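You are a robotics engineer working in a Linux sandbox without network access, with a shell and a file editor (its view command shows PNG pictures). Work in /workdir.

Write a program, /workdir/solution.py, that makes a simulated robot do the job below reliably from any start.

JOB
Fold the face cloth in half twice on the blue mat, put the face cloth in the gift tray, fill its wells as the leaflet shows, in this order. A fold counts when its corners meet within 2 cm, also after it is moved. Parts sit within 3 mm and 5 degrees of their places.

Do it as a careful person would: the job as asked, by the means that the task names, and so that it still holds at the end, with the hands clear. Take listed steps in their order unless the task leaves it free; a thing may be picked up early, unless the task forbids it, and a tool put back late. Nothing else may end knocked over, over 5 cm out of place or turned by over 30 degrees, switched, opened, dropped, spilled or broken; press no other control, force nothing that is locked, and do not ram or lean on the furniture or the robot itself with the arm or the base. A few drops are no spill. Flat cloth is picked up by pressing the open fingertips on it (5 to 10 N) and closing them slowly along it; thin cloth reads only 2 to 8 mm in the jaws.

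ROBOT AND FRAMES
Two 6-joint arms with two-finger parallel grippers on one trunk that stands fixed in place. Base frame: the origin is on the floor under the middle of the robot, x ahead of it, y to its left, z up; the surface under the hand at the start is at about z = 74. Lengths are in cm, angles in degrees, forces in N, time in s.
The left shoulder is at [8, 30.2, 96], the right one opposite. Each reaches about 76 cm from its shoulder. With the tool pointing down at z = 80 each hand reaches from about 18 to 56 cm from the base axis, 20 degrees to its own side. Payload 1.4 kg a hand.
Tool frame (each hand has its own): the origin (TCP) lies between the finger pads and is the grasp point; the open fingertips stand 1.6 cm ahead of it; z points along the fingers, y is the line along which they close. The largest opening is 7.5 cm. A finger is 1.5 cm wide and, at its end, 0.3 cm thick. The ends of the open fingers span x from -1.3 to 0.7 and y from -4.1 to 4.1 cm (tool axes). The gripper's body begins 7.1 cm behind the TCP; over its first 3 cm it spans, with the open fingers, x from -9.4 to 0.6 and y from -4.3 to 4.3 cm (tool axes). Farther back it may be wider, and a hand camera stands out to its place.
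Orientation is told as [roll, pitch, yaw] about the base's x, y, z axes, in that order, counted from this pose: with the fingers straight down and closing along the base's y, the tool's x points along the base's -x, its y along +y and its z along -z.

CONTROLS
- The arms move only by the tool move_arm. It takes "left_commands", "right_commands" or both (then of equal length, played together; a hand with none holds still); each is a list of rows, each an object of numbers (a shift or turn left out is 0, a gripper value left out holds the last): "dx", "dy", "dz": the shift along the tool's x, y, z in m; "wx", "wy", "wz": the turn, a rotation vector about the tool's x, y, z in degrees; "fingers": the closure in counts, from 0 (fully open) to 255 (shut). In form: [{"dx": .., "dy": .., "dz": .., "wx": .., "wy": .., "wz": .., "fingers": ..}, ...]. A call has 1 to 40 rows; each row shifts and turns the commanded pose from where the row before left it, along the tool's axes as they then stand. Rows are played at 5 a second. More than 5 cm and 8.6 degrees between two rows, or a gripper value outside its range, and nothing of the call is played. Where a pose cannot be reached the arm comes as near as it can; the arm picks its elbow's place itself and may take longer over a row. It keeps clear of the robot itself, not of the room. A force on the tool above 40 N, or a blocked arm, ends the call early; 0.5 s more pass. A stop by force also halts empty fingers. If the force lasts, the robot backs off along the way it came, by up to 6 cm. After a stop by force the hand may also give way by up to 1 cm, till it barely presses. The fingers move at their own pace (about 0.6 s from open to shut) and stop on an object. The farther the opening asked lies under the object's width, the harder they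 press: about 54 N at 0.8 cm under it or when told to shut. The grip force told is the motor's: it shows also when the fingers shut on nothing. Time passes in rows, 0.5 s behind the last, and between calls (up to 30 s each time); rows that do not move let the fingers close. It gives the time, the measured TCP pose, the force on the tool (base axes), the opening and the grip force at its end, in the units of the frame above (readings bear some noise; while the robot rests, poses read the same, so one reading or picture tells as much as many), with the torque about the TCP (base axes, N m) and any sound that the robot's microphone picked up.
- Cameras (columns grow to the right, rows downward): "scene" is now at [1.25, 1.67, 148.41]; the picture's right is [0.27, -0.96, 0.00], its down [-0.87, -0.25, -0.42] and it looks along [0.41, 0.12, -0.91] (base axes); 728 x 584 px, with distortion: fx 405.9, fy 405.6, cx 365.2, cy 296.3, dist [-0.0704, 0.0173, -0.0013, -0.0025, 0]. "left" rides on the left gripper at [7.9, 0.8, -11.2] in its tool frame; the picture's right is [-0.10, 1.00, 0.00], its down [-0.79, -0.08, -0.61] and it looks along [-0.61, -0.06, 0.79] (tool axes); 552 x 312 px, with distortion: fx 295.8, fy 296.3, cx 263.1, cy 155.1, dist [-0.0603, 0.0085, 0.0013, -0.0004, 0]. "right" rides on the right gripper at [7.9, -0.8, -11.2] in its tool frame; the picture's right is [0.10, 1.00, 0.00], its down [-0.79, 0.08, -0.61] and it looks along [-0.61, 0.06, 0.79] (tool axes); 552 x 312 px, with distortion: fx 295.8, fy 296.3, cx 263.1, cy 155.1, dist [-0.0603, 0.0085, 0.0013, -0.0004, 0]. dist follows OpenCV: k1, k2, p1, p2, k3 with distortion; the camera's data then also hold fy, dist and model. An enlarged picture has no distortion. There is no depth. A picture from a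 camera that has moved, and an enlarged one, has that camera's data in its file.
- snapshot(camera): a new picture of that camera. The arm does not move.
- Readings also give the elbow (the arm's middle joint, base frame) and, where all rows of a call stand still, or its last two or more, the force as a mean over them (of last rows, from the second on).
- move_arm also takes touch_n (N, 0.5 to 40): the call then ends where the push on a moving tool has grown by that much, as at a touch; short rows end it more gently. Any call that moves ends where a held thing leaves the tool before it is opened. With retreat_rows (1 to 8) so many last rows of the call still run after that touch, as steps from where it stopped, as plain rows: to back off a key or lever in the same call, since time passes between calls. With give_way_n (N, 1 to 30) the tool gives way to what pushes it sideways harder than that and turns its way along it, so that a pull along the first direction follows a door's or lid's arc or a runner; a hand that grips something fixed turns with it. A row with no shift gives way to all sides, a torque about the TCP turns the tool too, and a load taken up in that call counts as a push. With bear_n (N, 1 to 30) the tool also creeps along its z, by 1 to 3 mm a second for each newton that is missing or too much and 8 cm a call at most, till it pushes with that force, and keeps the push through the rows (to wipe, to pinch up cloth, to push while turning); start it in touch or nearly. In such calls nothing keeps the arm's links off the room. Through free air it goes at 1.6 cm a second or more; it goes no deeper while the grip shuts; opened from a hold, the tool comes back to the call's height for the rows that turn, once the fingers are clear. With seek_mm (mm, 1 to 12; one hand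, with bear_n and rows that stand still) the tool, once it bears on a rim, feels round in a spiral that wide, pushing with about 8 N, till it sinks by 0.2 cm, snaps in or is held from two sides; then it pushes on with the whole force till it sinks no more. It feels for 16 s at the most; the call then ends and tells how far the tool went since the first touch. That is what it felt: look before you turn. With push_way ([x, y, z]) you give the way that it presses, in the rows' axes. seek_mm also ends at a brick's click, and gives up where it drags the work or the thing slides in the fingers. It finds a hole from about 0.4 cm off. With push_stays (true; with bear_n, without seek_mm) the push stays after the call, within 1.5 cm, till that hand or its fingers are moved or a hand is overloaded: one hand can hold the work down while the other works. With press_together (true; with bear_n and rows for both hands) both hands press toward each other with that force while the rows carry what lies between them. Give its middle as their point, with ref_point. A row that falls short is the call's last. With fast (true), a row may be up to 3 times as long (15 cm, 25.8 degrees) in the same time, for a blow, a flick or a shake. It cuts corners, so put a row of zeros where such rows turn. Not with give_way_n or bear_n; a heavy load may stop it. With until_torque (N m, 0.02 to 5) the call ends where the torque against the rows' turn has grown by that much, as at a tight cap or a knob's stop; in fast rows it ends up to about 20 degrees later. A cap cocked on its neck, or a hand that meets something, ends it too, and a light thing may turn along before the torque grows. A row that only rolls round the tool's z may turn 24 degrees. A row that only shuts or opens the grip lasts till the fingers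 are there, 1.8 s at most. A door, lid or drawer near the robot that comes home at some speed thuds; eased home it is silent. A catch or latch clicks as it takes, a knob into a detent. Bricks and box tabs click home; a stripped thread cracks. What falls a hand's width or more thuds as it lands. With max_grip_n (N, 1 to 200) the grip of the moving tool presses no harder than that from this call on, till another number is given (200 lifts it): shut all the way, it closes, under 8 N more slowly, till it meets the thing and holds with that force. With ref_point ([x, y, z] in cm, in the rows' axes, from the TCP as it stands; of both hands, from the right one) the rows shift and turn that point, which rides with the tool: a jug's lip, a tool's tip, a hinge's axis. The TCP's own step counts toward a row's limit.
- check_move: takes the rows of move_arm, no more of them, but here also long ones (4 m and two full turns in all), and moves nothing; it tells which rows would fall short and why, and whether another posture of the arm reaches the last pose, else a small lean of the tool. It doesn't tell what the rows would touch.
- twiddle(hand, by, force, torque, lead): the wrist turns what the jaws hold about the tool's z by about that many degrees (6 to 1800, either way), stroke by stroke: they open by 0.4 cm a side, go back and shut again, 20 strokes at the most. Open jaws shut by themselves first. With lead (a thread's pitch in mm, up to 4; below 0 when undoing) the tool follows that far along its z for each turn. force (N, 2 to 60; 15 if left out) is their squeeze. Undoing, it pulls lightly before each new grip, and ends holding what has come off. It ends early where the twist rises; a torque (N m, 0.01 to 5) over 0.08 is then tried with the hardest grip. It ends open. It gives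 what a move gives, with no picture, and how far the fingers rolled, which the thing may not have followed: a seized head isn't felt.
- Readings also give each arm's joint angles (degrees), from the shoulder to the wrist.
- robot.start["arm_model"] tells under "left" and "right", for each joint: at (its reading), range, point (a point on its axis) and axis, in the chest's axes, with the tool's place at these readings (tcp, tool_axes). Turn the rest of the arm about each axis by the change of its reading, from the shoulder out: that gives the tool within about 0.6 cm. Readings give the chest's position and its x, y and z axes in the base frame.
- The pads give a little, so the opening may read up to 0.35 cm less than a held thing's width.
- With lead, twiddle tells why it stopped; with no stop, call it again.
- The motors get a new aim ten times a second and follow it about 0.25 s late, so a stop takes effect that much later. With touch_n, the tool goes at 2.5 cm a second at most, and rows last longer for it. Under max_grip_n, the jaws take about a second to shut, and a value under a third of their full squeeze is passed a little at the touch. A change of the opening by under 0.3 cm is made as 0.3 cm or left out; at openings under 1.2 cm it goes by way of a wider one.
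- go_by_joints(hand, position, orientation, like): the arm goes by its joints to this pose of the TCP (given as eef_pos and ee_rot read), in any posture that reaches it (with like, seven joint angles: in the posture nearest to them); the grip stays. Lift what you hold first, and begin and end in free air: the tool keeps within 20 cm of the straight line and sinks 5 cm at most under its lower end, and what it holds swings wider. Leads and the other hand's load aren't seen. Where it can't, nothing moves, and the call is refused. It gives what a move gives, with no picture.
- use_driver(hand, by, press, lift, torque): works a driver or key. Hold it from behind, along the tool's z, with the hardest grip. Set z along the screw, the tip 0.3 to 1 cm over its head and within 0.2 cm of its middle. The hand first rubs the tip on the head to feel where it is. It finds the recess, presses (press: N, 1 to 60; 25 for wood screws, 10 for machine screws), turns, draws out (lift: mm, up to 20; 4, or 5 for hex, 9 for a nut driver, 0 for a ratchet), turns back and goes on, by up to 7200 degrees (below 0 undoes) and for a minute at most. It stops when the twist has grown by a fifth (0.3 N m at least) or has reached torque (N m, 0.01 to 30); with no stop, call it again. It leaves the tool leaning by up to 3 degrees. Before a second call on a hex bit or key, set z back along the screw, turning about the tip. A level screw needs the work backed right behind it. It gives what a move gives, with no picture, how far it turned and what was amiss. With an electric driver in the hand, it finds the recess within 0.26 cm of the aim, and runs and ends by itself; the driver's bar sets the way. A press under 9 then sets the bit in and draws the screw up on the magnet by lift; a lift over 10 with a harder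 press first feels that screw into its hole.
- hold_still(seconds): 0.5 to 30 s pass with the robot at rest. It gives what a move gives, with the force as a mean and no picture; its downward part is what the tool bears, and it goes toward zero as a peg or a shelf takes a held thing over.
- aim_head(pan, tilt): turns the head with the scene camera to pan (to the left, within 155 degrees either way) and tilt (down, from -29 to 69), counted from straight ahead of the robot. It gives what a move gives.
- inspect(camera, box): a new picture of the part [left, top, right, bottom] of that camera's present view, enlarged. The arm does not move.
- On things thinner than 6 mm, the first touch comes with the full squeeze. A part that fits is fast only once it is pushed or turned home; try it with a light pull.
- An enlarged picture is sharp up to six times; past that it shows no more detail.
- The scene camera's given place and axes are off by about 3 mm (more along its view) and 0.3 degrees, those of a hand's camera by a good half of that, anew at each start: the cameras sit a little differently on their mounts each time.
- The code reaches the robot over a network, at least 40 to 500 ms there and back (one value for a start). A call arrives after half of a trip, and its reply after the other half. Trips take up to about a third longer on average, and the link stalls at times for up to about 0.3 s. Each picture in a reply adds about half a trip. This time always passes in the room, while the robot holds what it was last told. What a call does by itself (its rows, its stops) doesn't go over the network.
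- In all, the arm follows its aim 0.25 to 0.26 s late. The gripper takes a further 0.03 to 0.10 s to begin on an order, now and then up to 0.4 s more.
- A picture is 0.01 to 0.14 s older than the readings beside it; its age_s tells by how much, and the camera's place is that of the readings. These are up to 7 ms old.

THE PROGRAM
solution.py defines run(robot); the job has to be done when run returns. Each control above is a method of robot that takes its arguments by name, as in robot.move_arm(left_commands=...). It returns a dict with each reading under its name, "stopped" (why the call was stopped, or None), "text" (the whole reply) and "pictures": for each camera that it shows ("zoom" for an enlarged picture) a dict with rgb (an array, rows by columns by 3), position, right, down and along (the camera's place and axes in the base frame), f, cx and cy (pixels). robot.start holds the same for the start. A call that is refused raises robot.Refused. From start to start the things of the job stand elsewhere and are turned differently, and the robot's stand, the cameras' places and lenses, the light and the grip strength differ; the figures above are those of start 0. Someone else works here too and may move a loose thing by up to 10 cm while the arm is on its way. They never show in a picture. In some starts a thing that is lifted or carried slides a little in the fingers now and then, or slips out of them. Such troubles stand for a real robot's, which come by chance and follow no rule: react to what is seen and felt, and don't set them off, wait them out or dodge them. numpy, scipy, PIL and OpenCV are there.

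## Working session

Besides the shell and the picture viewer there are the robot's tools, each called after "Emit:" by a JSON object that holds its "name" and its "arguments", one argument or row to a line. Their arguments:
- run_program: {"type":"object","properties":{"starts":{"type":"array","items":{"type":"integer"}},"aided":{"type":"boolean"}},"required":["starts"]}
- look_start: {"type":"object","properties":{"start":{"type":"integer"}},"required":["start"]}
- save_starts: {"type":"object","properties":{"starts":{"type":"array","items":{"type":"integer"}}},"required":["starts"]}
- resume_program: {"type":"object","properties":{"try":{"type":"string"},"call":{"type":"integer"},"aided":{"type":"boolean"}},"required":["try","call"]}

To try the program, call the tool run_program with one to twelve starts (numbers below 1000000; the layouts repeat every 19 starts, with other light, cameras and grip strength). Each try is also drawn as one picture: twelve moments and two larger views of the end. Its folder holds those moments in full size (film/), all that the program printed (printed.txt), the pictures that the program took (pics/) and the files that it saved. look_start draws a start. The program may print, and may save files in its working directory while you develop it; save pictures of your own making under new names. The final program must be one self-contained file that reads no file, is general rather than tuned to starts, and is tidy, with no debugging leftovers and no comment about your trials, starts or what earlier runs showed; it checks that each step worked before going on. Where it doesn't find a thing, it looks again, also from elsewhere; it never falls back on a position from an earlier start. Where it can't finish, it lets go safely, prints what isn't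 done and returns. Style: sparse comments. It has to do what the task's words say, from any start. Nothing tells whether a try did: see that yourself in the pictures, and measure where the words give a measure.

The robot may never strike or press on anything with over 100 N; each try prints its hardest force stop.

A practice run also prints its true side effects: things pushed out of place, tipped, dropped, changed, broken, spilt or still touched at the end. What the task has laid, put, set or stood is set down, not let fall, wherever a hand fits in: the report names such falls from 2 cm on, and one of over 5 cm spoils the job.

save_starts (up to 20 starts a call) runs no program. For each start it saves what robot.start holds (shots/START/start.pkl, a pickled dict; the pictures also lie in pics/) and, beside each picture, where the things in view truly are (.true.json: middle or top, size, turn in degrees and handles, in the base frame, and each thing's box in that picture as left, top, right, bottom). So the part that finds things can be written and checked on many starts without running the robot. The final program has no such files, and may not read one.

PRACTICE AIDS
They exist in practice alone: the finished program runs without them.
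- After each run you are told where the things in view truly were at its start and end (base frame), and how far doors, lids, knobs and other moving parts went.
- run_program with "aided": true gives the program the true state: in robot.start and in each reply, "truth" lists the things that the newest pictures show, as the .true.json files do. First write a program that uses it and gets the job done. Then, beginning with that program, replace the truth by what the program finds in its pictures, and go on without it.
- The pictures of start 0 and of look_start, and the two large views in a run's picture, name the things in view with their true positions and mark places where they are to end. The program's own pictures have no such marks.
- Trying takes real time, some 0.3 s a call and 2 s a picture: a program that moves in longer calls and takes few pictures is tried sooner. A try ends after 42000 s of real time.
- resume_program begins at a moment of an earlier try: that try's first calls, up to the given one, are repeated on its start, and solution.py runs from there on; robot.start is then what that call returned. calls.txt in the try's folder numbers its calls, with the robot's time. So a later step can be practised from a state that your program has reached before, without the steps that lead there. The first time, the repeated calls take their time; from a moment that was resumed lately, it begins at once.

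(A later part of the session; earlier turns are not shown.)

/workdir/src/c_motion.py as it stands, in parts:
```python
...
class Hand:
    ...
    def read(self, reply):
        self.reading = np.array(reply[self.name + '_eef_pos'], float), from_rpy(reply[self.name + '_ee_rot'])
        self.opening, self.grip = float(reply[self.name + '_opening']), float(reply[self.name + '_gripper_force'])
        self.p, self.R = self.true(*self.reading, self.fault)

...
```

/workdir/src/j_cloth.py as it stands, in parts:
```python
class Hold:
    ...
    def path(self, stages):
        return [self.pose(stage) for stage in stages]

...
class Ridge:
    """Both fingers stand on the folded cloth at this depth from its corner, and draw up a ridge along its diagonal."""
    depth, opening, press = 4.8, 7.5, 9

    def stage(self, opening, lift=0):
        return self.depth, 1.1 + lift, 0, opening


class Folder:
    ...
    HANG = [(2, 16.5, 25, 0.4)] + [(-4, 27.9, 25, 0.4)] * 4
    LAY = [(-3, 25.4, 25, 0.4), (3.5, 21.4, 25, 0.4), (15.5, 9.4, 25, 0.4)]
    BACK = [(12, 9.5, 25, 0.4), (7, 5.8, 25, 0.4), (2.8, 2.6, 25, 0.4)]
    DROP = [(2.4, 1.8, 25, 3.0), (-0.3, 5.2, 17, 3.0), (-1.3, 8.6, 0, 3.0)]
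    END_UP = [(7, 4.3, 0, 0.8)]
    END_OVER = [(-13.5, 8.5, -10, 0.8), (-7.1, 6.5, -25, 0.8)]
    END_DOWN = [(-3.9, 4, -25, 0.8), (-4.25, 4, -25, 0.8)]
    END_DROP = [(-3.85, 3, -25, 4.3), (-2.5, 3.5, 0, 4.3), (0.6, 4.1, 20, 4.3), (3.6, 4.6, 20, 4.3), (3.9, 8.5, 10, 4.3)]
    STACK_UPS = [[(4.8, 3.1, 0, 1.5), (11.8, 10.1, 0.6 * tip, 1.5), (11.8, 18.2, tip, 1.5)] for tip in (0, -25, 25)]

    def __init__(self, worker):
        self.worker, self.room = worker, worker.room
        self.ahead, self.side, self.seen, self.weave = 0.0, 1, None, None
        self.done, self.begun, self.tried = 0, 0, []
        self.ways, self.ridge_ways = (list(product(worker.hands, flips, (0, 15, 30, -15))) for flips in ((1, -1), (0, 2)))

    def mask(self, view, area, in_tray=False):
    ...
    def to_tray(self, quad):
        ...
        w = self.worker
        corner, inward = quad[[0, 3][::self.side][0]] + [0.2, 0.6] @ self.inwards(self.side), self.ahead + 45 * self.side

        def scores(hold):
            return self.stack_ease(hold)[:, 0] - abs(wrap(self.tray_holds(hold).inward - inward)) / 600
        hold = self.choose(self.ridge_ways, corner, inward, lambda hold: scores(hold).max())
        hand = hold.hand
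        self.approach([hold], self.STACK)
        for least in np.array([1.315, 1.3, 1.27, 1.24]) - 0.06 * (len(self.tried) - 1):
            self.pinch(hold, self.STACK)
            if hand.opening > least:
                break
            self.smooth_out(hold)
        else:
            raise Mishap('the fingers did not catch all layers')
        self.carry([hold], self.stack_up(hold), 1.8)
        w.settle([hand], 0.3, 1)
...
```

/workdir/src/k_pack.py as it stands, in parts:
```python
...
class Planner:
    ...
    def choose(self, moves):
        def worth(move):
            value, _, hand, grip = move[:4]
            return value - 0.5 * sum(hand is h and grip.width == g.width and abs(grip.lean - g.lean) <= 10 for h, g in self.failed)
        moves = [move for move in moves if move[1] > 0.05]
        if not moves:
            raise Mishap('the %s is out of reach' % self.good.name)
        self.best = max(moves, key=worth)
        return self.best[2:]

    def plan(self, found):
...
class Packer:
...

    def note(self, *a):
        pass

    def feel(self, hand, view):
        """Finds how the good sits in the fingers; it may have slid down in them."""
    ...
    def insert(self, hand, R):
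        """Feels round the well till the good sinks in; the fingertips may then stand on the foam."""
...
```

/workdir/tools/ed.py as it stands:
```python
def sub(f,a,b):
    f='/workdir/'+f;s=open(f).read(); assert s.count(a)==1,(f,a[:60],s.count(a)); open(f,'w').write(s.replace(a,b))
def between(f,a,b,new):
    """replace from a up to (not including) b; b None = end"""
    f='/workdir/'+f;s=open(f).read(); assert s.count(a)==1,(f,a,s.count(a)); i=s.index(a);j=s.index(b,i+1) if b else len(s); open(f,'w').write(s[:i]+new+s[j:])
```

```bash
cd /workdir; cat exp/log.py exp/glog.py exp/full.py exp/more.py | head -220; cat tools/dry1.txt
```

```text
import pickle, time, traceback
np.set_printoptions(precision=1, suppress=True, linewidth=200)
TRAYS = {0: [43.5, -9.1], 1: [34.8, -13.6], 2: [33.3, 1.6], 3: [38.1, -16.0], 4: [35.0, -18.1], 5: [38.8, -7.8], 6: [37.2, -21.2], 7: [36.2, -16.1], 8: [38.7, -21.5], 9: [35.4, -2.5], 10: [47.1, -3.0], 11: [32.5, -17.3], 12: [42.7, 0.9], 13: [35.2, -19.8], 14: [35.6, -18.7], 15: [36.8, -6.4], 16: [33.3, -14.8], 17: [33.2, -5.3], 18: [35.6, -12.1]}
ARM_MODEL = {'left': {'at': [-7.2, 15.17, 0.0, 92.04, 72.65, 90.25, -7.48], 'range': [[-148.0, 173.0], [-88.0, 118.0], [0.0, 0.0], [2.0, 175.0], [-88.0, 88.0], [2.0, 178.0], [-118.0, 118.0]], 'point': [[6.0, 30.0, -4.09], [7.98, 30.25, 0.0], [7.98, 30.25, 0.0], [14.84, 31.11, 25.48], [39.82, 34.27, 23.96], [43.76, 34.77, 16.57], [39.85, 34.29, 13.03]], 'axis': [[0.0, 0.0, -1.0], [-0.1253, 0.9921, 0.0], [0.0, 0.0, 0.0], [-0.1253, 0.9921, 0.0], [-0.1253, 0.9921, 0.0], [0.9921, 0.1253, 0.0025], [-0.0019, -0.0046, 1.0]], 'slides': [False, False, False, False, False, False, False], 'tcp': [35.47, 34.37, -0.08], 'tool_axes': [[-1.0, 0.0049, -0.0019], [0.0049, 1.0, 0.0046], [0.0019, 0.0046, -1.0]]},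 'right': {'at': [49.86, 28.6, 0.0, 73.27, 77.72, 89.64, 49.62], 'range': [[-148.0, 173.0], [-88.0, 118.0], [0.0, 0.0], [2.0, 175.0], [-88.0, 88.0], [2.0, 178.0], [-118.0, 118.0]], 'point': [[6.0, -30.0, -4.09], [7.29, -28.47, 0.0], [7.29, -28.47, 0.0], [15.43, -18.81, 23.18], [31.68, 0.46, 24.01], [34.27, 3.52, 16.64], [31.72, 0.54, 13.08]], 'axis': [[0.0, 0.0, 1.0], [-0.7645, 0.6446, 0.0], [0.0, 0.0, 0.0], [-0.7645, 0.6446, 0.0], [-0.7645, 0.6446, 0.0], [-0.6446, -0.7645, -0.0072], [-0.0001, 0.0096, -1.0]], 'slides': [False, False, False, False, False, False, False], 'tcp': [27.32, 0.64, -0.01], 'tool_axes': [[-1.0, -0.0042, 0.0001], [-0.0042, 0.9999, 0.0096], [-0.0001, 0.0096, -1.0]]}}
T0, STATE, LOG = time.time(), {'time': 0, 'truth': {}}, []


def log(*a):
    with open('log.txt', 'a') as f:
        print('%4.0f/%4.0f' % (STATE['time'], time.time() - T0), *a, file=f)


def remember(reply):
    STATE['time'], STATE['reply'] = reply.get('time', STATE['time']), reply
    for t in reply.get('truth', []):
        if 'centre' in t:
            STATE['truth'][t['name']] = dict(t, time=STATE['time'])


def cloth():
    t = STATE['truth'].get('face cloth')
    return '' if not t else str(t['own_corners']).replace(', ', ',') + ' o%.2f t%.1f' % (t['lies_open'], t['top_z']) + ' (old)' * (t['time'] < STATE['time'] - 1)


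def mismatch():
    t = STATE['truth'].get('face cloth')
    if not t:
        return ''
    c = np.array(t['own_corners'])[:, :2]
    return ' '.join('%d%d:%.1f' % (i, j, dist(c[i], c[j])) for i, j in ((0, 3), (1, 2), (0, 1), (2, 3), (0, 2), (1, 3)) if dist(c[i], c[j]) < 12)


_note, _play = Body.note, Body.play


def note(self, reply):
    remember(reply)
    return _note(self, reply)


def play(self, rows, may_stop=False, **options):
    try:
        return _play(self, rows, may_stop, **options)
    finally:
        r = STATE['reply']
        log('  ', '%dr' % max(map(len, rows.values())), *(k for k in options if k != 'push_way'), r['stopped'] or '',
            *('%s%s e%s Fz%.0f o%.2f' % (h.name[0], h.p, (10 * (h.p - h.aim[0])).round().astype(int), r[h.name + '_force'][2], h.opening) for h in rows),
            cloth() if STATE.get('cloth') else '')
        if r['stopped'] or any('out of reach' in k for k in r):
            log('TEXT', r['text'].replace('\n', ' | ')[:900])


Body.note, Body.play = note, play


def traced(cls, *names):
    for name in names:
        def wrapper(self, *a, _f=getattr(cls, name), _n=name, **k):
            log('>', _n)
            out = _f(self, *a, **k)
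            if out is not None:
                log('<', _n, str(out).replace('\n', '')[:200])
            return out
        setattr(cls, name, wrapper)


def layout(robot):
    remember(robot.start)
    robot.start.setdefault('arm_model', ARM_MODEL)
    t = STATE['truth'].get('gift tray')
    return min(TRAYS, key=lambda n: dist(TRAYS[n], t['centre'][:2])) if t else -1


def rel(ahead):
    c = np.array(STATE['truth']['face cloth']['own_corners'])[:, :2]
    M = np.array([way(ahead), way(ahead + 90)])[:, :2]
    pairs = [(i, j) for i in range(4) for j in range(i) if dist(c[i], c[j]) < 12]
    return ' '.join('%d-%d(%.1f %.1f)' % (i, j, *(M @ (c[i] - c[j]))) for i, j in pairs if i + j != 2 and i + j != 4) + ' max %.1f' % max([dist(c[i], c[j]) for i, j in pairs] or [99])

NAMES = dict(tin='balm tin', fizzer='bath fizzer', bottle='bath oil bottle', brush='nail brush', soap='lilac soap')
TRUE_WELL = {k: v.mean(0) for k, v in Tray.WELLS.items()}


def true_good(name):
    t, tr = STATE['truth'].get(NAMES[name]), STATE['truth'].get('gift tray')
    if not t:
        return ''
    c = np.array(t['centre'], float)
    loc = (c - tr['centre']) @ turn(UP, tr['yaw'] + 90)
    off = loc[:2] - TRUE_WELL[name]
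    return '%s t%s y%s' % (c, t['tilt'], t['yaw']) + (' WELL%s' % (10 * off).round().astype(int)) * int(abs(off).max() < 3) + ' (old)' * (t['time'] < STATE['time'] - 1)


def note_good(self, what, hand, view, seen, before):
    if what == 'seat':
        seat = seated(seen.good, self.worker.tray)
        log('    seat', seen.good.name, 'in %.2f (%.1f) free %.2f d%s t%.0f' % (seen.score, 10 * dist(seen.p, seat.p), before.score, (10 * (before.p - seat.p)).round().astype(int), tilt_of(before.R)), true_good(seen.good.name))
        hand = self.worker.left
    else:
        log('   ', what, 'd%s r%s s%.2f' % ((10 * (seen.p - before.p) @ (hand.R if what == 'feel' else np.eye(3))).round().astype(int),
            (to_rotvec(seen.R @ before.R.T) @ hand.R).round().astype(int), seen.score), true_good(seen.good.name))
    im, g = view.rgb.copy(), seen.good
    eye = (view.pos - seen.p) @ seen.R
    a, b = (((eye - g.points) * n).sum(-1) > 0 for n in (g.one, g.other))
    for q in view.project(g.points[np.where(g.smooth, a ^ b, a | b)] @ seen.R.T + seen.p):
        cv2.circle(im, tuple(np.round(q * 8).astype(int)), 8, (255, 0, 0), -1, cv2.LINE_AA, 3)
    STATE['n'] = STATE.get('n', 0) + 1
    if what != 'well':
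        cv2.imwrite('g%03d_%s_%s.png' % (STATE['n'], what, g.name), im[..., ::-1])
        pickle.dump(dict(view=view.__dict__, p=hand.p, R=hand.R, o=hand.opening, mat=self.worker.mat, name=g.name, before=(before.p, before.R),
                         seen=(seen.p, seen.R), truth=STATE['truth'], tray=self.worker.tray.pose), open('g%03d_%s.pkl' % (STATE['n'], what), 'wb'))


Packer.note = note_good
_plan = Planner.plan


def plan(self, found):
    STATE['good'] = found.good.name
    out = _plan(self, found)
    log('PLAN', found.good.name, found.p, 'tilt %.0f s%.2f' % (tilt_of(found.R), found.score), true_good(found.good.name), '->', out[0].name, 'yaw %.0f lean %d w%.1f fit %.1f' % (out[1].yaw, out[1].lean, out[1].width, self.best[1]), out[2])
    return out


Planner.plan = plan
_print = print


def print(*a, **k):
    if not k:
        log('PRINT', *a)
    _print(*a, **k)

_cloth = cloth
cloth = lambda: true_good(STATE['good']) if STATE.get('good') else _cloth()
_pc = place_camera


def place_camera(*a):
    out = _pc(*a)
    log('    tray', out and 'x%s sd%s' % (out[0], (10 * np.sqrt(np.diag(out[1]))).round(1)))
    return out

traced(Folder, 'pinch', 'plan_drag', 'laid_corners', 'quad', 'corner_leads', 'unmoved', 'plan_spread', 'back_off')
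traced(Worker, 'tray_moved')
traced(Packer, 'try_well', 'back_off')
_fw = fit_wooden


def fit_wooden(view, thing, reaches, hidden=None):
    out = _fw(view, thing, reaches, hidden)
    if reaches[0] == 10:
        log('    wood', type(thing).__name__, thing.pose, '%.2f' % out)
    return out


def dump(w, f):
    pickle.dump({'%.1f' % STATE['time']: ([h.fault.tolist() for h in w.hands], f.ahead, f.side)}, open('state.pkl', 'ab'))


def after(cls, name, then):
    def wrapper(self, *a, _f=getattr(cls, name), **k):
        STATE['good'] = a[0].name if name == 'pack' else STATE.get('good')
        out = _f(self, *a, **k)
        then(self, *a)
        return out
    setattr(cls, name, wrapper)


def cloth_step(name):
    def then(f, *a):
        f.worker.snap()
        dump(f.worker, f)
        if 'face cloth' in STATE['truth']:
            log('==', name, cloth(), f.side, rel(f.ahead))
    after(Folder, name, then)


for _n in ('fold_once', 'fold_twice', 'to_tray'):
    cloth_step(_n)
after(Packer, 'pack', lambda k, g: log('==', g.name, true_good(g.name)))
after(Worker, 'get_ready', lambda w: (log('== ready', *[(len(h.looks), h.fault[:6]) for h in w.hands], *['%s %.2f' % (n, f.score) for n, f in w.found.items()]), STATE.update(cloth=1)))
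_sighted = Folder.sighted


def sighted(self, hold):
    out = _sighted(self, hold)
    log('    sighted', hold.hand.name, 'none' if out is hold else '%.2f' % ((out.edge - hold.edge) @ -way(hold.inward)), hold.edge, '%.0f' % hold.inward, 'lean', hold.lean)
    return out


Folder.sighted = sighted
_onto = Folder.onto_end


def onto_end(self, hold, corner):
    out = _onto(self, hold, corner)
    log('    onto_end %.2f' % ((out.edge - hold.edge) @ way(hold.inward)))
    return out


Folder.onto_end = onto_end
traced(Folder, 'put_back')
_bear = Packer.bear


def bear(self, hand, force, rows, **k):
    g = hand.load.good
    if force == 5 and NAMES[g.name] in STATE['truth']:
        t, tr = STATE['truth'][NAMES[g.name]], STATE['truth']['gift tray']
        off = np.array(t['centre']) - tr['centre'] - turn(UP, tr['yaw'] + 90) @ at(TRUE_WELL[g.name], 0)
        log('    AIM', g.name, hand.name, 'lean', hand.load.lean, 'w', hand.load.width, (10 * off @ turn(UP, heading(-hand.R[:, 0]))).round()[:2])
    return _bear(self, hand, force, rows, **k)


Packer.bear = bear
_run = run

_pn=Folder.pinch;Folder.pinch=lambda s,h,p:(_pn(s,h,p)+1,setattr(h.hand,"opening",1.4 if p is Folder.STACK else .4))[0];Folder.ENDS=[(Pinch(4.3,4,9,0),(0,7))]
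Worker.tray_moved=lambda s,h=():False
w.look=lambda *a:asview(w.d['scene'],View)
Folder.unmoved=lambda s:True
w.snap=lambda h=None:asview(w.d['scene'],View)
L=[]
def lc(s,o,a):
    L[:]=[o+way(a+90*k)[:2]*14 for k in (-1,1)];return np.array(L)
Folder.laid_corners=lc
it=iter([np.array([1.,2.]),np.array([0.,0.]),np.array([1.,1.])])
Folder.corner_leads=lambda s,c:next(it)
f.fold_once();_print('fold1',w.robot.calls,w.robot.rows,f.side,f.ahead,L)
o=way(f.ahead)[:2]
Folder.quad=lambda s,n,l:np.array([L[0],L[0]+15*o,L[1]+15*o,L[1]])
it2=iter([np.array([.5,.5]),np.array([.6,.5])]*19)
_es=Folder.edge_seen
def es(s,*a):
    _es(s,*a);return next(it2)
Folder.edge_seen=es
_print(f.weave.offset(w.look,L[0],f.inwards(1),76));it3=iter([np.array([1.,0.]),np.array([0.3,.7]),None]);Weave.offset=lambda *a:next(it3)
f.begun=1;w.survey=lambda:None;f.step();_print('fold2',w.robot.calls,w.robot.rows)
m=np.mean(L,0);a,b=(L[0],m) if f.side>0 else (m,L[1])
Folder.quad=lambda s,n,l:np.array([a,a+15*o,b+15*o,b])
Folder.check_in_tray=lambda s:None
Folder.quad=lambda s,n,l,_q=Folder.quad:_q(s,n,l) if n==4 else (_ for _ in ()).throw(Mishap("x"));f.step();_print("tray",f.done,f.begun);_print('tray',w.robot.calls,w.robot.rows)
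```

```bash
cd /workdir; grep -h CYCLE runs/050_start*/log.txt | cut -c1-330
```

```text
 276/1452 CYCLE 3.0 7.5 0 200 left tip 0 | pre 0.6 0.5 -1.2 o4.26 | pinch 0.5 -1.5 -2.2 o1.29 | hang 0.4 -1.1 -2.4 o1.26 | turn -0.7 -0.9 -2.5 o1.23 | back 0.3 -1.1 -2.4 o1.23 | diag 0.4 -1.3 -2.4 o1.23 | end 0.4 -0.2 -1.6 o7.50 | max 1.7 top 77.6
 319/1853 CYCLE 3.0 3 1 200 left tip 0 | pre 0.4 -0.2 -1.6 o7.50 | pinch 0.5 -1.7 -1.7 o1.50 | hang 0.7 -1.9 -1.9 o1.50 | turn -1.3 -1.2 -2.1 o1.44 | back 0.6 -1.9 -2.1 o1.44 | diag 0.6 -1.9 -2.1 o1.44 | end 0.5 -0.8 -0.9 o7.50 | max 2.7 top 77.7
 357/2260 CYCLE 4.8 7.5 1 200 left tip 0 | pre 0.5 -0.8 -0.9 o7.50 | pinch 0.3 -1.1 -0.7 o1.56 | hang 0.3 -1.1 -0.7 o1.56 | turn -1.2 -0.4 -1.4 o1.53 | back -0.1 -1.2 -1.4 o1.50 | diag -0.1 -1.2 -1.4 o1.50 | end 0.4 -0.8 -1.0 o7.50 | max 3.0 top 78.1
 404/2809 CYCLE 4.8 3 0 15 left tip 0 | pre 0.4 -0.8 -1.0 o7.50 | pinch 0.7 -2.0 -1.0 o1.47 | hang 0.7 -2.1 -0.9 o1.71 | turn -1.5 -1.6 -0.9 o1.65 | back 1.1 -2.2 -0.8 o1.59 | diag 1.1 -2.4 -1.4 o1.59 | end 0.6 -1.1 -0.9 o7.50 | max 3.0 top 77.6
 277/1507 CYCLE 3.0 3 1 200 left tip 0 | pre 0.3 0.4 -1.9 o4.26 | pinch -0.2 -1.1 -2.7 o1.16 | hang -0.1 -1.0 -2.6 o1.16 | turn -1.1 -0.3 -2.9 o1.10 | back -0.3 -1.1 -3.0 o1.06 | diag -0.5 -0.8 -2.8 o1.06 | end 0.3 0.1 -1.4 o7.50 | max 1.4 top 77.2
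 316/1828 CYCLE 3.0 7.5 0 15 left tip 0 | pre 0.3 0.1 -1.4 o7.50 | pinch 0.0 -1.3 -1.6 o1.41 | hang 0.2 -1.5 -1.6 o1.67 | turn -1.0 -0.5 -1.9 o1.63 | back 0.1 -1.3 -2.1 o1.61 | diag 0.1 -1.3 -2.1 o1.61 | end -0.1 0.3 -1.5 o7.50 | max 1.4 top 77.5
 354/2197 CYCLE 4.8 7.5 1 15 left tip 0 | pre -0.1 0.3 -1.5 o7.50 | pinch -0.2 -0.8 -1.5 o1.48 | hang -0.3 -0.7 -1.7 o1.77 | turn -1.0 0.0 -2.2 o1.71 | back -0.5 -0.7 -2.1 o1.69 | diag -0.6 -1.1 -1.8 o1.67 | end -0.3 0.0 -1.2 o7.50 | max 2.4 top 77.2
 394/2708 CYCLE 4.8 3 0 200 left tip 0 | pre -0.3 0.0 -1.2 o7.50 | pinch -0.7 -0.7 -2.2 o1.35 | hang -0.5 -0.5 -3.3 o1.35 | turn -1.1 -1.1 -5.6 o1.29 | back 0.8 -0.1 -5.6 o1.27 | diag 0.1 -0.2 -3.7 o1.27 | end 0.2 2.4 -1.0 o7.49 | max 3.5 top 77.0
 281/1613 CYCLE 4.8 7.5 1 15 left tip 0 | pre 0.7 0.6 -1.6 o4.35 | pinch 0.0 -0.1 -2.4 o1.27 | hang 0.2 -0.1 -2.5 o1.54 | turn -0.2 0.0 -2.6 o1.45 | back -0.1 -0.4 -2.3 o1.31 | diag -1.3 -0.1 -3.5 o1.31 | end -0.4 1.2 -1.9 o7.47 | max 1.9 top 77.7
 323/2023 CYCLE 4.8 3 1 200 left tip 0 | pre -0.4 1.2 -1.9 o7.47 | pinch -0.4 -1.4 -3.2 o1.31 | hang -0.0 -2.6 -3.7 o1.31 | turn 5.1 -6.9 -19.1 o1.27 | back 7.3 1.3 -19.2 o1.24 | diag 9.8 5.5 -2.9 o1.24 | end 10.7 6.8 -0.6 o7.50 | max 13.4 top 79.0
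 361/2467 CYCLE 3.9 7.5 0 200 left tip 0 | pre 10.7 6.8 -0.6 o7.50 | pinch 10.1 6.0 -2.7 o1.45 | hang 6.8 3.7 -14.0 o1.45 | turn 5.0 -4.5 -14.2 o1.38 | back 5.7 3.8 -16.0 o1.33 | diag 10.2 4.6 -3.9 o1.33 | end 10.7 3.9 -0.9 o7.47 | max 11.7 top 78.5
 416/2920 CYCLE 3.0 3 0 200 left tip 0 | pre 10.7 3.9 -0.9 o7.47 | pinch 9.7 3.4 -2.8 o1.29 | hang 7.1 4.6 -15.3 o1.29 | turn 5.2 -3.8 -16.6 o1.22 | back 7.3 3.8 -16.9 o1.22 | diag 10.8 3.4 -4.9 o1.22 | end 10.9 6.3 -1.8 o7.45 | max 12.7 top 78.1
 260/1602 CYCLE 4.8 3 1 200 left tip 0 | pre 0.3 -0.4 -1.9 o4.26 | pinch -0.4 -0.0 -2.8 o1.18 | hang 0.2 0.3 -4.7 o1.18 | turn -0.7 -1.1 -4.6 o1.11 | back 0.5 -0.9 -4.8 o1.05 | diag 0.3 -1.1 -2.2 o1.05 | end 0.9 -1.4 -1.0 o7.50 | max 2.1 top 78.1
 309/2106 CYCLE 4.8 7.5 0 15 left tip 0 | pre 0.9 -1.4 -1.0 o7.50 | pinch 1.1 -1.8 -1.3 o1.72 | hang 1.1 -1.8 -1.2 o2.06 | turn -1.3 -1.6 -1.4 o1.99 | back 0.9 -2.0 -1.6 o1.99 | diag 0.9 -2.0 -1.6 o1.99 | end 1.2 -1.4 -2.1 o7.50 | max 2.3 top 78.0
 358/2635 CYCLE 3.0 7.5 0 200 left tip 0 | pre 1.2 -1.4 -2.1 o7.50 | pinch 1.3 -0.4 -1.9 o1.43 | hang 1.3 -0.4 -1.9 o1.43 | turn 0.0 -1.3 -1.8 o1.39 | back 1.3 -0.4 -2.1 o1.36 | diag 1.4 -0.5 -2.1 o1.36 | end 1.7 -1.5 -1.6 o7.46 | max 3.0 top 78.5
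 404/3115 CYCLE 3.9 3 1 200 left tip 0 | pre 1.7 -1.5 -1.6 o7.46 | pinch 1.8 -1.3 -1.7 o1.57 | hang 1.9 -1.5 -1.6 o1.57 | turn -0.3 -1.9 -1.6 o1.53 | back 1.6 -1.2 -1.9 o1.53 | diag 1.7 -1.2 -1.8 o1.53 | end 2.0 -1.8 -1.9 o7.50 | max 3.4 top 78.9
 267/1544 CYCLE 3.9 3 0 200 left tip 0 | pre 0.6 0.5 -1.2 o4.32 | pinch 0.3 -1.4 -2.3 o1.27 | hang 0.3 -1.2 -2.3 o1.27 | turn -0.8 -0.6 -2.0 o1.19 | back -0.0 -0.7 -2.1 o1.16 | diag 0.1 -1.0 -2.3 o1.16 | end 0.4 0.1 -1.4 o7.51 | max 2.3 top 77.4
 301/1845 CYCLE 4.8 7.5 1 200 left tip 0 | pre 0.4 0.1 -1.4 o7.51 | pinch 0.3 -1.8 -1.8 o1.38 | hang 0.3 -1.8 -1.7 o1.35 | turn -1.7 -1.2 -1.5 o1.32 | back 0.5 -2.3 -1.3 o1.30 | diag 0.6 -2.5 -1.5 o1.30 | end 0.3 -0.0 -1.6 o7.51 | max 2.2 top 77.7
 341/2202 CYCLE 4.8 3 1 15 left tip 0 | pre 0.3 -0.0 -1.6 o7.51 | pinch 0.8 -2.8 -1.7 o1.35 | hang 1.4 -3.2 -1.3 o1.59 | turn -2.3 -2.4 -1.5 o1.57 | back 1.8 -3.4 -1.3 o1.51 | diag 1.3 -3.0 -1.9 o1.51 | end 0.3 -0.2 -1.8 o7.48 | max 2.2 top 77.8
 384/2681 CYCLE 3.0 7.5 1 200 left tip 0 | pre 0.3 -0.2 -1.8 o7.48 | pinch 0.4 -0.7 -1.6 o1.22 | hang 0.4 -0.7 -1.7 o1.19 | turn -0.8 -0.6 -1.9 o1.16 | back 0.4 -1.1 -1.7 o1.13 | diag 0.4 -1.1 -1.5 o1.13 | end 0.6 -1.0 -1.7 o7.45 | max 2.4 top 78.0
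 256/1567 CYCLE 4.8 3 1 15 left tip 0 | pre 0.5 0.0 -1.5 o4.29 | pinch -0.6 -0.2 -3.2 o1.23 | hang 0.1 -1.0 -4.8 o1.44 | turn -1.1 -1.3 -5.4 o1.41 | back 0.3 -1.1 -5.0 o1.38 | diag 0.4 -0.4 -3.0 o1.38 | end 1.1 1.3 -0.9 o7.50 | max 2.2 top 77.5
 289/1845 CYCLE 3.9 7.5 1 15 left tip 0 | pre 1.1 1.3 -0.9 o7.50 | pinch 1.1 -0.5 -2.8 o1.59 | hang 1.2 -0.7 -2.8 o1.89 | turn -0.2 -1.3 -3.1 o1.86 | back 1.0 -1.0 -3.3 o1.86 | diag 1.0 -1.0 -3.2 o1.83 | end 0.7 0.4 -1.2 o7.50 | max 1.5 top 77.7
 320/2192 CYCLE 4.8 7.5 1 200 left tip 0 | pre 0.7 0.4 -1.2 o7.50 | pinch 1.2 -1.4 -2.5 o1.53 | hang 1.1 -1.4 -2.6 o1.53 | turn -0.8 -1.7 -2.7 o1.50 | back 1.1 -1.8 -2.9 o1.47 | diag 1.1 -1.9 -3.1 o1.47 | end 0.6 1.0 -1.2 o7.50 | max 1.7 top 77.9
 373/2785 CYCLE 3.0 3 0 200 left tip 0 | pre 0.6 1.0 -1.2 o7.50 | pinch 1.2 -1.2 -2.0 o1.29 | hang 1.3 -1.3 -1.9 o1.29 | turn -0.6 -1.6 -2.1 o1.23 | back 1.2 -1.3 -2.1 o1.23 | diag 1.2 -1.3 -2.1 o1.23 | end 1.3 0.5 -1.2 o7.50 | max 2.1 top 78.2
```

```bash
cd /workdir; cat src/i_worker.py
```

```text
class Worker(Body):
    """The robot at the table: what it has seen there, and its ways between the things."""
    PARKED = {'left': (116, 33, 99, 0, 0, 0), 'right': (-35, 24, 98, 0, 0, 0)}
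    GAZES = ((24, 58), (50, 62), (-8, 62))

    def __init__(self, robot):
        super().__init__(robot)
        self.room = Room()
        self.gaze = self.view = self.mat = self.mat_front = self.mat_area = self.back = None
        self.tray = self.board = self.ground = None
        self.goods, self.found, self.packed, self.cloth_packed = make_goods(), {}, [], False
        self.doubts, self.trail = [], 52

    def raised(self, hand, pose, z):
        """That pose, lifted to at least z and drawn in as far as the arm needs for it."""
        polar = hand.kin.polar(*pose)
        if polar[2] >= z:
            return pose
        x = grid(np.arange(0, 12, 1.5), np.arange(0, 31, 10))
        x = x[np.argsort(x[:, 0] + x[:, 1] / 5)]
        polar[2] = z
        p, R = hand.kin.pose(polar - x[:, :1] * [0, 1, 0, 0, 0, 0] - x[:, 1:] * [0, 0, 0, 0, 0, 1])
        best = np.minimum(hand.margin(p, R), 2.5).argmax()
        return p[best], R[best]

    def route(self, hand, p, R):
        """The way up, and the way round and down to this pose, as low as it can be."""
        hand.resync()
        load, enough, bulges = (None, 1.5, (0,)) if hand.load is None else (hand.load.points, 1.1, (0, 5, -5, 10, -10, 15, -15))
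        for z, bulge in product(np.arange(MAT_Z + 3, MAT_Z + 27, 1.5 if load is None else 0.8), bulges):
            start, goal = self.raised(hand, hand.aim, z), self.raised(hand, (p, R), z)
            poses = hand.kin.arc(start, goal, 48, bulge)
            if bulge and hand.margin(*poses)[4:-4].min() < 3:
                continue
            gaps = self.room.clearance(hand, *poses, hand.opening, (), load)
            if gaps.min() > enough or gaps.min() > min(gaps[0], gaps[-1]) - 0.2 and z > MAT_Z + 12:
                break
        else:
            bulge = 0
        count = 1 + int(max(dist(start[0], goal[0]) / 6 + abs(bulge) / 2, np.linalg.norm(to_rotvec(start[1].T @ goal[1])) / 22,
                            abs(hand.kin.polar(*start)[3] - hand.kin.polar(*goal)[3]) / 22))
        onward = list(zip(*hand.kin.arc(start, goal, count, bulge))) + [(p, R)] * int(goal[0][2] > p[2] + 0.01)
        return [start] * (start is not hand.aim), onward

    def travel(self, hand, p, R):
        up, onward = self.route(hand, p, R)
        if up:
            self.move({hand: up})
            self.settle([hand], 0.4, 1)
        self.move({hand: onward}, step=4.3 if hand.load is None else 3.1)

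    def parked(self, hand):
        return dist(hand.p, hand.kin.pose(self.PARKED[hand.name])[0]) < 3

    def park(self, *hands):
        paths = {hand: sum(self.route(hand, *hand.kin.pose(self.PARKED[hand.name])), [])
                 for hand in hands or self.hands if not self.parked(hand)}
        if paths:
            length = max(map(len, paths.values()))
            self.move({hand: path + path[-1:] * (length - len(path)) for hand, path in paths.items()})

    def look(self, points):
        return self.zoom(self.view, points, 1)

    def turn_head(self, gaze):
        if gaze != self.gaze:
            self.robot.aim_head(pan=gaze[0], tilt=gaze[1])
            self.gaze, self.view = gaze, self.snap()

    def find_mat(self):
        self.turn_head(self.GAZES[0])
        self.mat = mat_colour(self.view, cover(self.view, [at(rectangle((18, 35), (42, 20)), MAT_Z)]))
        blue = colour_shares(self.view, self.mat)['mat']
        strip = grid(np.arange(20.5, 40, 0.25), np.arange(-5, 45, 1.0), [MAT_Z]).reshape(-1, 50, 3)
        rows = sample(blue, self.view.project(strip)).mean(1)
        self.mat_front = strip[np.argmax(rows > 0.6 * rows.max()), 0, 0]
        patches = ndi.label(ndi.binary_opening(blue > 0.5, iterations=2))[0]
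        largest = patches == 1 + np.bincount(patches.ravel(), minlength=2)[1:].argmax()
        self.mat_area = outline_round(self.view.on_level(np.argwhere(largest)[::7, ::-1], MAT_Z))

    def spot_wooden(self, kind, known, hiding=()):
        """The tray or the board, where it was known to be or elsewhere in view; None if it is not made out."""
        for thing, enough in [(copy.copy(known), 0.6)] * (known is not None) + [(None, 0.5)]:
            if thing is None:
                view = self.snap()
                thing = search_wooden(view, kind, self.robot_in(view) | cover(view, hiding), known)
            view = self.zoom(self.view, thing.box(), 10)
            hidden = self.robot_in(view) | cover(view, list(hiding) + (self.contents(thing) if kind is Tray else []))
            if fit_wooden(view, thing, (10, 6, 4, 3, 2), hidden) > enough:
                return thing

    def find_wooden(self, kind, known):
        for gaze in self.GAZES:
            self.turn_head(gaze)
            thing = self.spot_wooden(kind, known)
            if thing:
                break
        self.turn_head(self.GAZES[0])
        if not thing:
            raise Mishap('the %s is not to be seen' % kind.__name__.lower())
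        return thing

    def find_tray(self):
        self.note_tray(self.find_wooden(Tray, self.tray))

    def tray_moved(self, hiding=()):
        """Looks, as far as the arms and these solids let it be seen, whether the tray is still in its place."""
        tray = self.spot_wooden(Tray, self.tray, hiding)
        if tray and dist(tray.box(), self.tray.box()).max() > 0.7:
            self.hold_still(2)
            self.note_tray(self.spot_wooden(Tray, tray, hiding) or tray)
            return True
        return False

    def note_tray(self, tray):
        self.tray = tray
        self.room.put('tray', tray.solids())
        self.room.put('cloth', self.cloth_solid(tray))
        for good in self.packed:
            self.place(seated(good, tray))
        self.back = max(59.0, tray.box()[:, 0].max() + 2)
        self.room.put('leaflet', [at(rectangle((15, 45), (self.back + 15 + step / 3, 10)), MAT_Z + step + 6) for step in range(0, 25, 6)])

    def cloth_solid(self, tray):
        return [tray.world(grid((-14.7, 1.7), (-8.2, 8.2), (0.5, 4.0)))] * self.cloth_packed

    def contents(self, tray):
        return self.cloth_solid(tray) + [seated(good, tray).solid() for good in self.packed]

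    def place(self, found):
        self.found[found.good.name] = found
        self.room.put(found.good.name, [found.solid()])

    def lose(self, good, near):
        """Forgets where a good is; the search for it begins near there."""
        self.found.pop(good.name, None)
        self.room.put(good.name, [])
        self.trail = near[1]

    def doubt(self, found):
        self.doubts.append(found)
        self.lose(found.good, found.p)

    def others(self, good):
        return [found.solid() for found in self.found.values() if found.good is not good]

    def sight(self, view, near, hiding=(), floor=0.0):
        return Sight(view, self.mat, near, self.robot_in(view) | cover(view, hiding), floor)

    def follow_goods(self):
        """Fits the loose goods anew where they were, and forgets those that have gone."""
        known = [found for found in self.found.values() if found.good not in self.packed]
        if known:
            points = np.vstack([found.solid() for found in known])
            sight = self.sight(self.zoom(self.view, points, 12), points.mean(0))
        for before in known:
            found = refit(sight, before, self.ground, (0.3, 0.3, 3, 3, 3), (0.2, 0.15, 0.1, 0.08, 0.08))
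            self.place(found)
            if found.score < max(0.7, 0.8 * before.score):
                self.lose(found.good, found.p)

    def search(self, goods, area, hiding=()):
        """The likeliest poses of these goods in that part of the table."""
        view = self.zoom(self.view, [at(area, MAT_Z), at(area, MAT_Z + 6)])
        sight = self.sight(view, at(area.mean(0), MAT_Z), self.others(None) + list(hiding))
        return [found for found in (seek_good(sight, good, self.ground, area) for good in goods) if found]

    def seek_goods(self):
        """Searches the mat, part by part, and then the tray for the goods whose places are not known."""
        def lost():
            return [good for good in self.goods if good.name not in self.found]
        strips = [(self.trail, 0.0)] + [(y, 0.1) for y in (52, 14, -22) if abs(y - self.trail) > 8]
        parts = [(rectangle((23, 26), (37, y)), [self.tray.box()], odds) for y, odds in strips] + [(self.tray.box()[:4, :2], [], 0.2)]
        options = []
        for gaze, (area, hiding, odds) in product(self.GAZES, parts):
            if not lost():
                break
            self.turn_head(gaze)
            for found in self.search(lost(), area, hiding):
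                doubts = sum(doubt.good is found.good and dist(doubt.p, found.p) < 2.5 for doubt in self.doubts)
                options.append((found.score - odds - 0.12 * doubts * (found.score < 1.15), found))
            enough = 1.03 if hiding else 0.8 if gaze != self.GAZES[-1] else 0.62
            for worth, found in sorted(options, key=lambda option: -option[0]):
                if worth > enough and found.good in lost():
                    self.place(found)
        self.turn_head(self.GAZES[0])

    def close_look(self, found):
        """The good's pose from an enlarged picture, whichever way up it lies."""
        sight, good = self.sight(self.zoom(self.view, found.solid(), 12), found.p), found.good
        other = seek_good(sight, good, self.ground, circle(4, found.p[:2])) or found
        options = [found, other] + [other.flipped()] * (turns_left(other.R) == 1)
        fits = [refit(sight, one, self.ground, (0.2, 0.2, 3, 6, 6), FINE) for one in options]
        best, lead = max(fits, key=lambda fit: fit.score), 0.1 if turns_left(found.R) else 0.04
        best = best if best.score > fits[0].score + lead else fits[0]
        self.place(best.flipped() if sight.reads_upside_down(best) else best)
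        return self.found[good.name]

    def peek(self, good, spot):
        """Searches round this spot with the camera of a hand; gives the good's likeliest pose, or None."""
        x = grid(np.arange(-180, 180, 20), (0, 15, 30, -15), (0, -20, 20), (27, 31))
        R = grip_axes(*x[:, :3].T)
        gaze = R @ unit([-0.55, 0, 0.84])
        p = spot - gaze * x[:, 3:] - R @ CAMERA
        cost = 6 * gaze[:, 2] - unit(gaze[:, :2]) @ unit(self.view.pos[:2] - spot[:2]) + abs(x[:, 2]) / 60 + x[:, 3] / 8
        costs = np.array([np.where((p[:, 2] > MAT_Z + 11) & (self.room.ease(hand, p, R, 7.5) > 1.9), cost, np.inf) for hand in self.hands])
        side, best = np.unravel_index(costs.argmin(), costs.shape)
        if np.isfinite(costs.min()):
            hand = self.hands[side]
            self.travel(hand, p[best], R[best])
            view = self.snap(hand)
            hidden = self.fingers_in(view, hand) | cover(view, self.others(good))
            self.park(hand)
            return seek_good(Sight(view, self.mat, spot, hidden), good, self.ground, circle(11, spot[:2]))

    def locate(self, good):
        """The good's pose; where the head sees no clear match, the hands look behind the other loose things."""
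        found = self.close_look(self.found[good.name]) if good.name in self.found else None
        if found is None or found.score < 0.9 and any(doubt.good is good for doubt in self.doubts):
            loose = [other.p for other in self.found.values() if other.good is not good and other.good not in self.packed]
            spots = [at(p + 5 * unit(at(p - self.view.pos, 0)), MAT_Z + 2) for p in sorted(loose, key=lambda p: -p[2])]
            for spot in spots + [at((20, y), MAT_Z + 2) for y in (40, 20)]:
                seen = self.peek(good, spot)
                if seen and seen.score > 0.9:
                    self.place(seen)
                    return seen
        if found is None:
            raise Mishap('the %s is not to be seen' % good.name)
        return found

    def survey(self):
        self.find_tray()
        self.board = self.find_wooden(Board, self.board)
        self.room.put('board', [self.board.box()])
        self.ground = Ground(self.board, self.tray, self.cloth_packed)
        self.follow_goods()
        self.seek_goods()

    def fingers_in(self, view, hand):
        return cover(view, [solid @ hand.R.T + hand.p for solid in finger_solids(hand.opening)], 4)

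    def robot_in(self, view):
        """A mask of the arms and their stand in a picture of the scene camera."""
        cube, solids = grid((-1, 1), (-1, 1), (-1, 1)), [STAND]
        for hand in self.hands:
            joints = hand.kin.chain(hand.p, hand.R)[1][1:5]
            solids += [np.vstack([a + 4.5 * cube, b + 4.5 * cube]) for a, b in zip(joints, joints[1:])]
            parts = finger_solids(hand.opening) + [CAMERA + 2 * cube, hand.kin.wrist + UP * 3 + 4.5 * cube]
            parts += [] if hand.load is None else [hand.load.points]
            solids += [part @ hand.R.T + hand.p for part in parts]
        return cover(view, solids, 2)

    def view_tray(self, hand):
        """Looks at the tray with the wrist turned three ways, and more if a look fails."""
        x = grid(np.arange(-180, 180, 15), np.arange(-10, 41, 10), (-20, 0, 20), (22, 26, 30, 34), (2, 8))
        R = grip_axes(*x[:, :3].T)
        gaze = R @ unit([-0.55, 0, 0.84])
        p = self.tray.world(x[:, 4:] * [1, 0, 0]) - gaze * x[:, 3:4] - R @ CAMERA
        fit = np.nonzero((p[:, 2] > MAT_Z + 9) & (self.room.ease(hand, p, R, 7.5) > 1.9))[0]
        roll = hand.kin.chain(p[fit], R[fit])[0][:, 5]
        cost = x[fit, 3] / 8 + 3 * gaze[fit, 2] + abs(x[fit, 2]) / 60 - x[fit, 4] / 12
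        for tried, wanted in enumerate((-70, 0, 70, 35, -35)):
            if len(hand.looks) >= 3 or tried - len(hand.looks) > 1 or not len(fit):
                break
            best = fit[np.argmin(cost + abs(roll - wanted) / 20)]
            self.travel(hand, p[best], R[best])
            view = self.snap(hand)
            placed = place_camera(view, self.tray, self.fingers_in(view, hand), (6.0, 2.0) if len(hand.looks) < 2 else (2.0, 0.7))
            if placed:
                hand.learn(view.shifted(placed[0]), placed[1])
        self.park(hand)

    def calibrate(self, hand):
        """Learns an arm's errors; looks taken while the tray was moved are thrown away."""
        for _ in range(3):
            before = self.tray.box()
            self.view_tray(hand)
            self.find_tray()
            if dist(before, self.tray.box()).max() < 0.4 and len(hand.looks) > 1:
                return
            hand.forget()
        raise Mishap('the %s camera does not make out the tray' % hand.name)

    def get_ready(self):
        self.park()
        self.find_mat()
        self.survey()
        for hand in self.hands:
            self.calibrate(hand)
```

```bash
cd /workdir; cp -r src old/src_050; cat > /tmp/e.py <<'EOF'
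import sys, re
sys.path.insert(0, 'tools')
from ed import *
f = 'src/j_cloth.py'
sub(f, """    \"\"\"Both fingers stand on the folded cloth at this depth from its corner, and draw up a ridge along its diagonal.\"\"\"
    depth, opening, press = 4.8, 7.5, 9""", """    \"\"\"The fingers stand at the folded cloth's two edges, this far from its corner, and draw up a ridge along its diagonal.\"\"\"
    depth, opening, press = 3.3, 7.5, 9""")
sub(f, "STACK_UPS = [[(4.8, 3.1, 0, 1.5), (11.8, 10.1, 0.6 * tip, 1.5), (11.8, 18.2, tip, 1.5)] for tip in (0, -25, 25)]",
       "STACK_UPS = [[(3.3, 3.1, 0, 1.5), (10.3, 10.1, 0.6 * tip, 1.5), (10.3, 19.7, tip, 1.5)] for tip in (0, -25, 25)]")
sub(f, "np.array([1.315, 1.3, 1.27, 1.24]) - 0.06 * (len(self.tried) - 1)", "np.array([1.09, 1.06, 1.03]) - 0.06 * (len(self.tried) - 1)")
f = 'src/k_pack.py'
s = open(f).read()
s = s.replace("    def note(self, *a):\n        pass\n\n", "")
s = re.sub(r" +self\.note\(.*\)\n", "", s)
s = s.replace("        self.best = max(moves, key=worth)\n        return self.best[2:]\n", "        return max(moves, key=worth)[2:]\n")
open(f, 'w').write(s)
EOF
python3 /tmp/e.py; diff -r old/src_050 src; cat tools/dry.py | head -70
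```

```text
diff -r old/src_050/j_cloth.py src/j_cloth.py
45,46c45,46
<     """Both fingers stand on the folded cloth at this depth from its corner, and draw up a ridge along its diagonal."""
<     depth, opening, press = 4.8, 7.5, 9
---
>     """The fingers stand at the folded cloth's two edges, this far from its corner, and draw up a ridge along its diagonal."""
>     depth, opening, press = 3.3, 7.5, 9
68c68
<     STACK_UPS = [[(4.8, 3.1, 0, 1.5), (11.8, 10.1, 0.6 * tip, 1.5), (11.8, 18.2, tip, 1.5)] for tip in (0, -25, 25)]
---
>     STACK_UPS = [[(3.3, 3.1, 0, 1.5), (10.3, 10.1, 0.6 * tip, 1.5), (10.3, 19.7, tip, 1.5)] for tip in (0, -25, 25)]
447c447
<         for least in np.array([1.315, 1.3, 1.27, 1.24]) - 0.06 * (len(self.tried) - 1):
---
>         for least in np.array([1.09, 1.06, 1.03]) - 0.06 * (len(self.tried) - 1):
diff -r old/src_050/k_pack.py src/k_pack.py
121,122c121
<         self.best = max(moves, key=worth)
<         return self.best[2:]
---
>         return max(moves, key=worth)[2:]
162d160
<             self.note('pick', hand, view, seen, before)
177,179d174
<     def note(self, *a):
<         pass
< 
186d180
<         self.note('feel', hand, view, seen, starts[0])
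227d220
<             self.note('well', hand, view, goal, held)
269,270d261
<         self.note('seat', None, sight.view, inside, amiss)
<         self.note('seat', None, sight.view, over, amiss)
"""dry run of solution.py's experiment functions on the fake robot: dry.py 'code using w, f'"""
import sys,os; sys.path.insert(0,'/workdir/tools')
exec(open('/workdir/tools/fake.py').read())
w=worker(int(sys.argv[2]) if len(sys.argv)>2 else 0)
os.makedirs('/tmp/dry',exist_ok=True); os.chdir('/tmp/dry'); open('log.txt','w')
_mv=Robot.move_arm
def mv(s,**k):
    o=_mv(s,**k); o.update(left_force=[0,0,0],right_force=[0,0,0],text='',time=0); return o
Robot.move_arm=mv
load('z_run'); src=open('/workdir/solution.py').read()
exec(src[src.index('import pickle, time, traceback'):])
remember(dict(truth=w.d['truth'])); f=Folder(w)
exec(sys.argv[1]); _print(open('log.txt').read()[-1500:])
```

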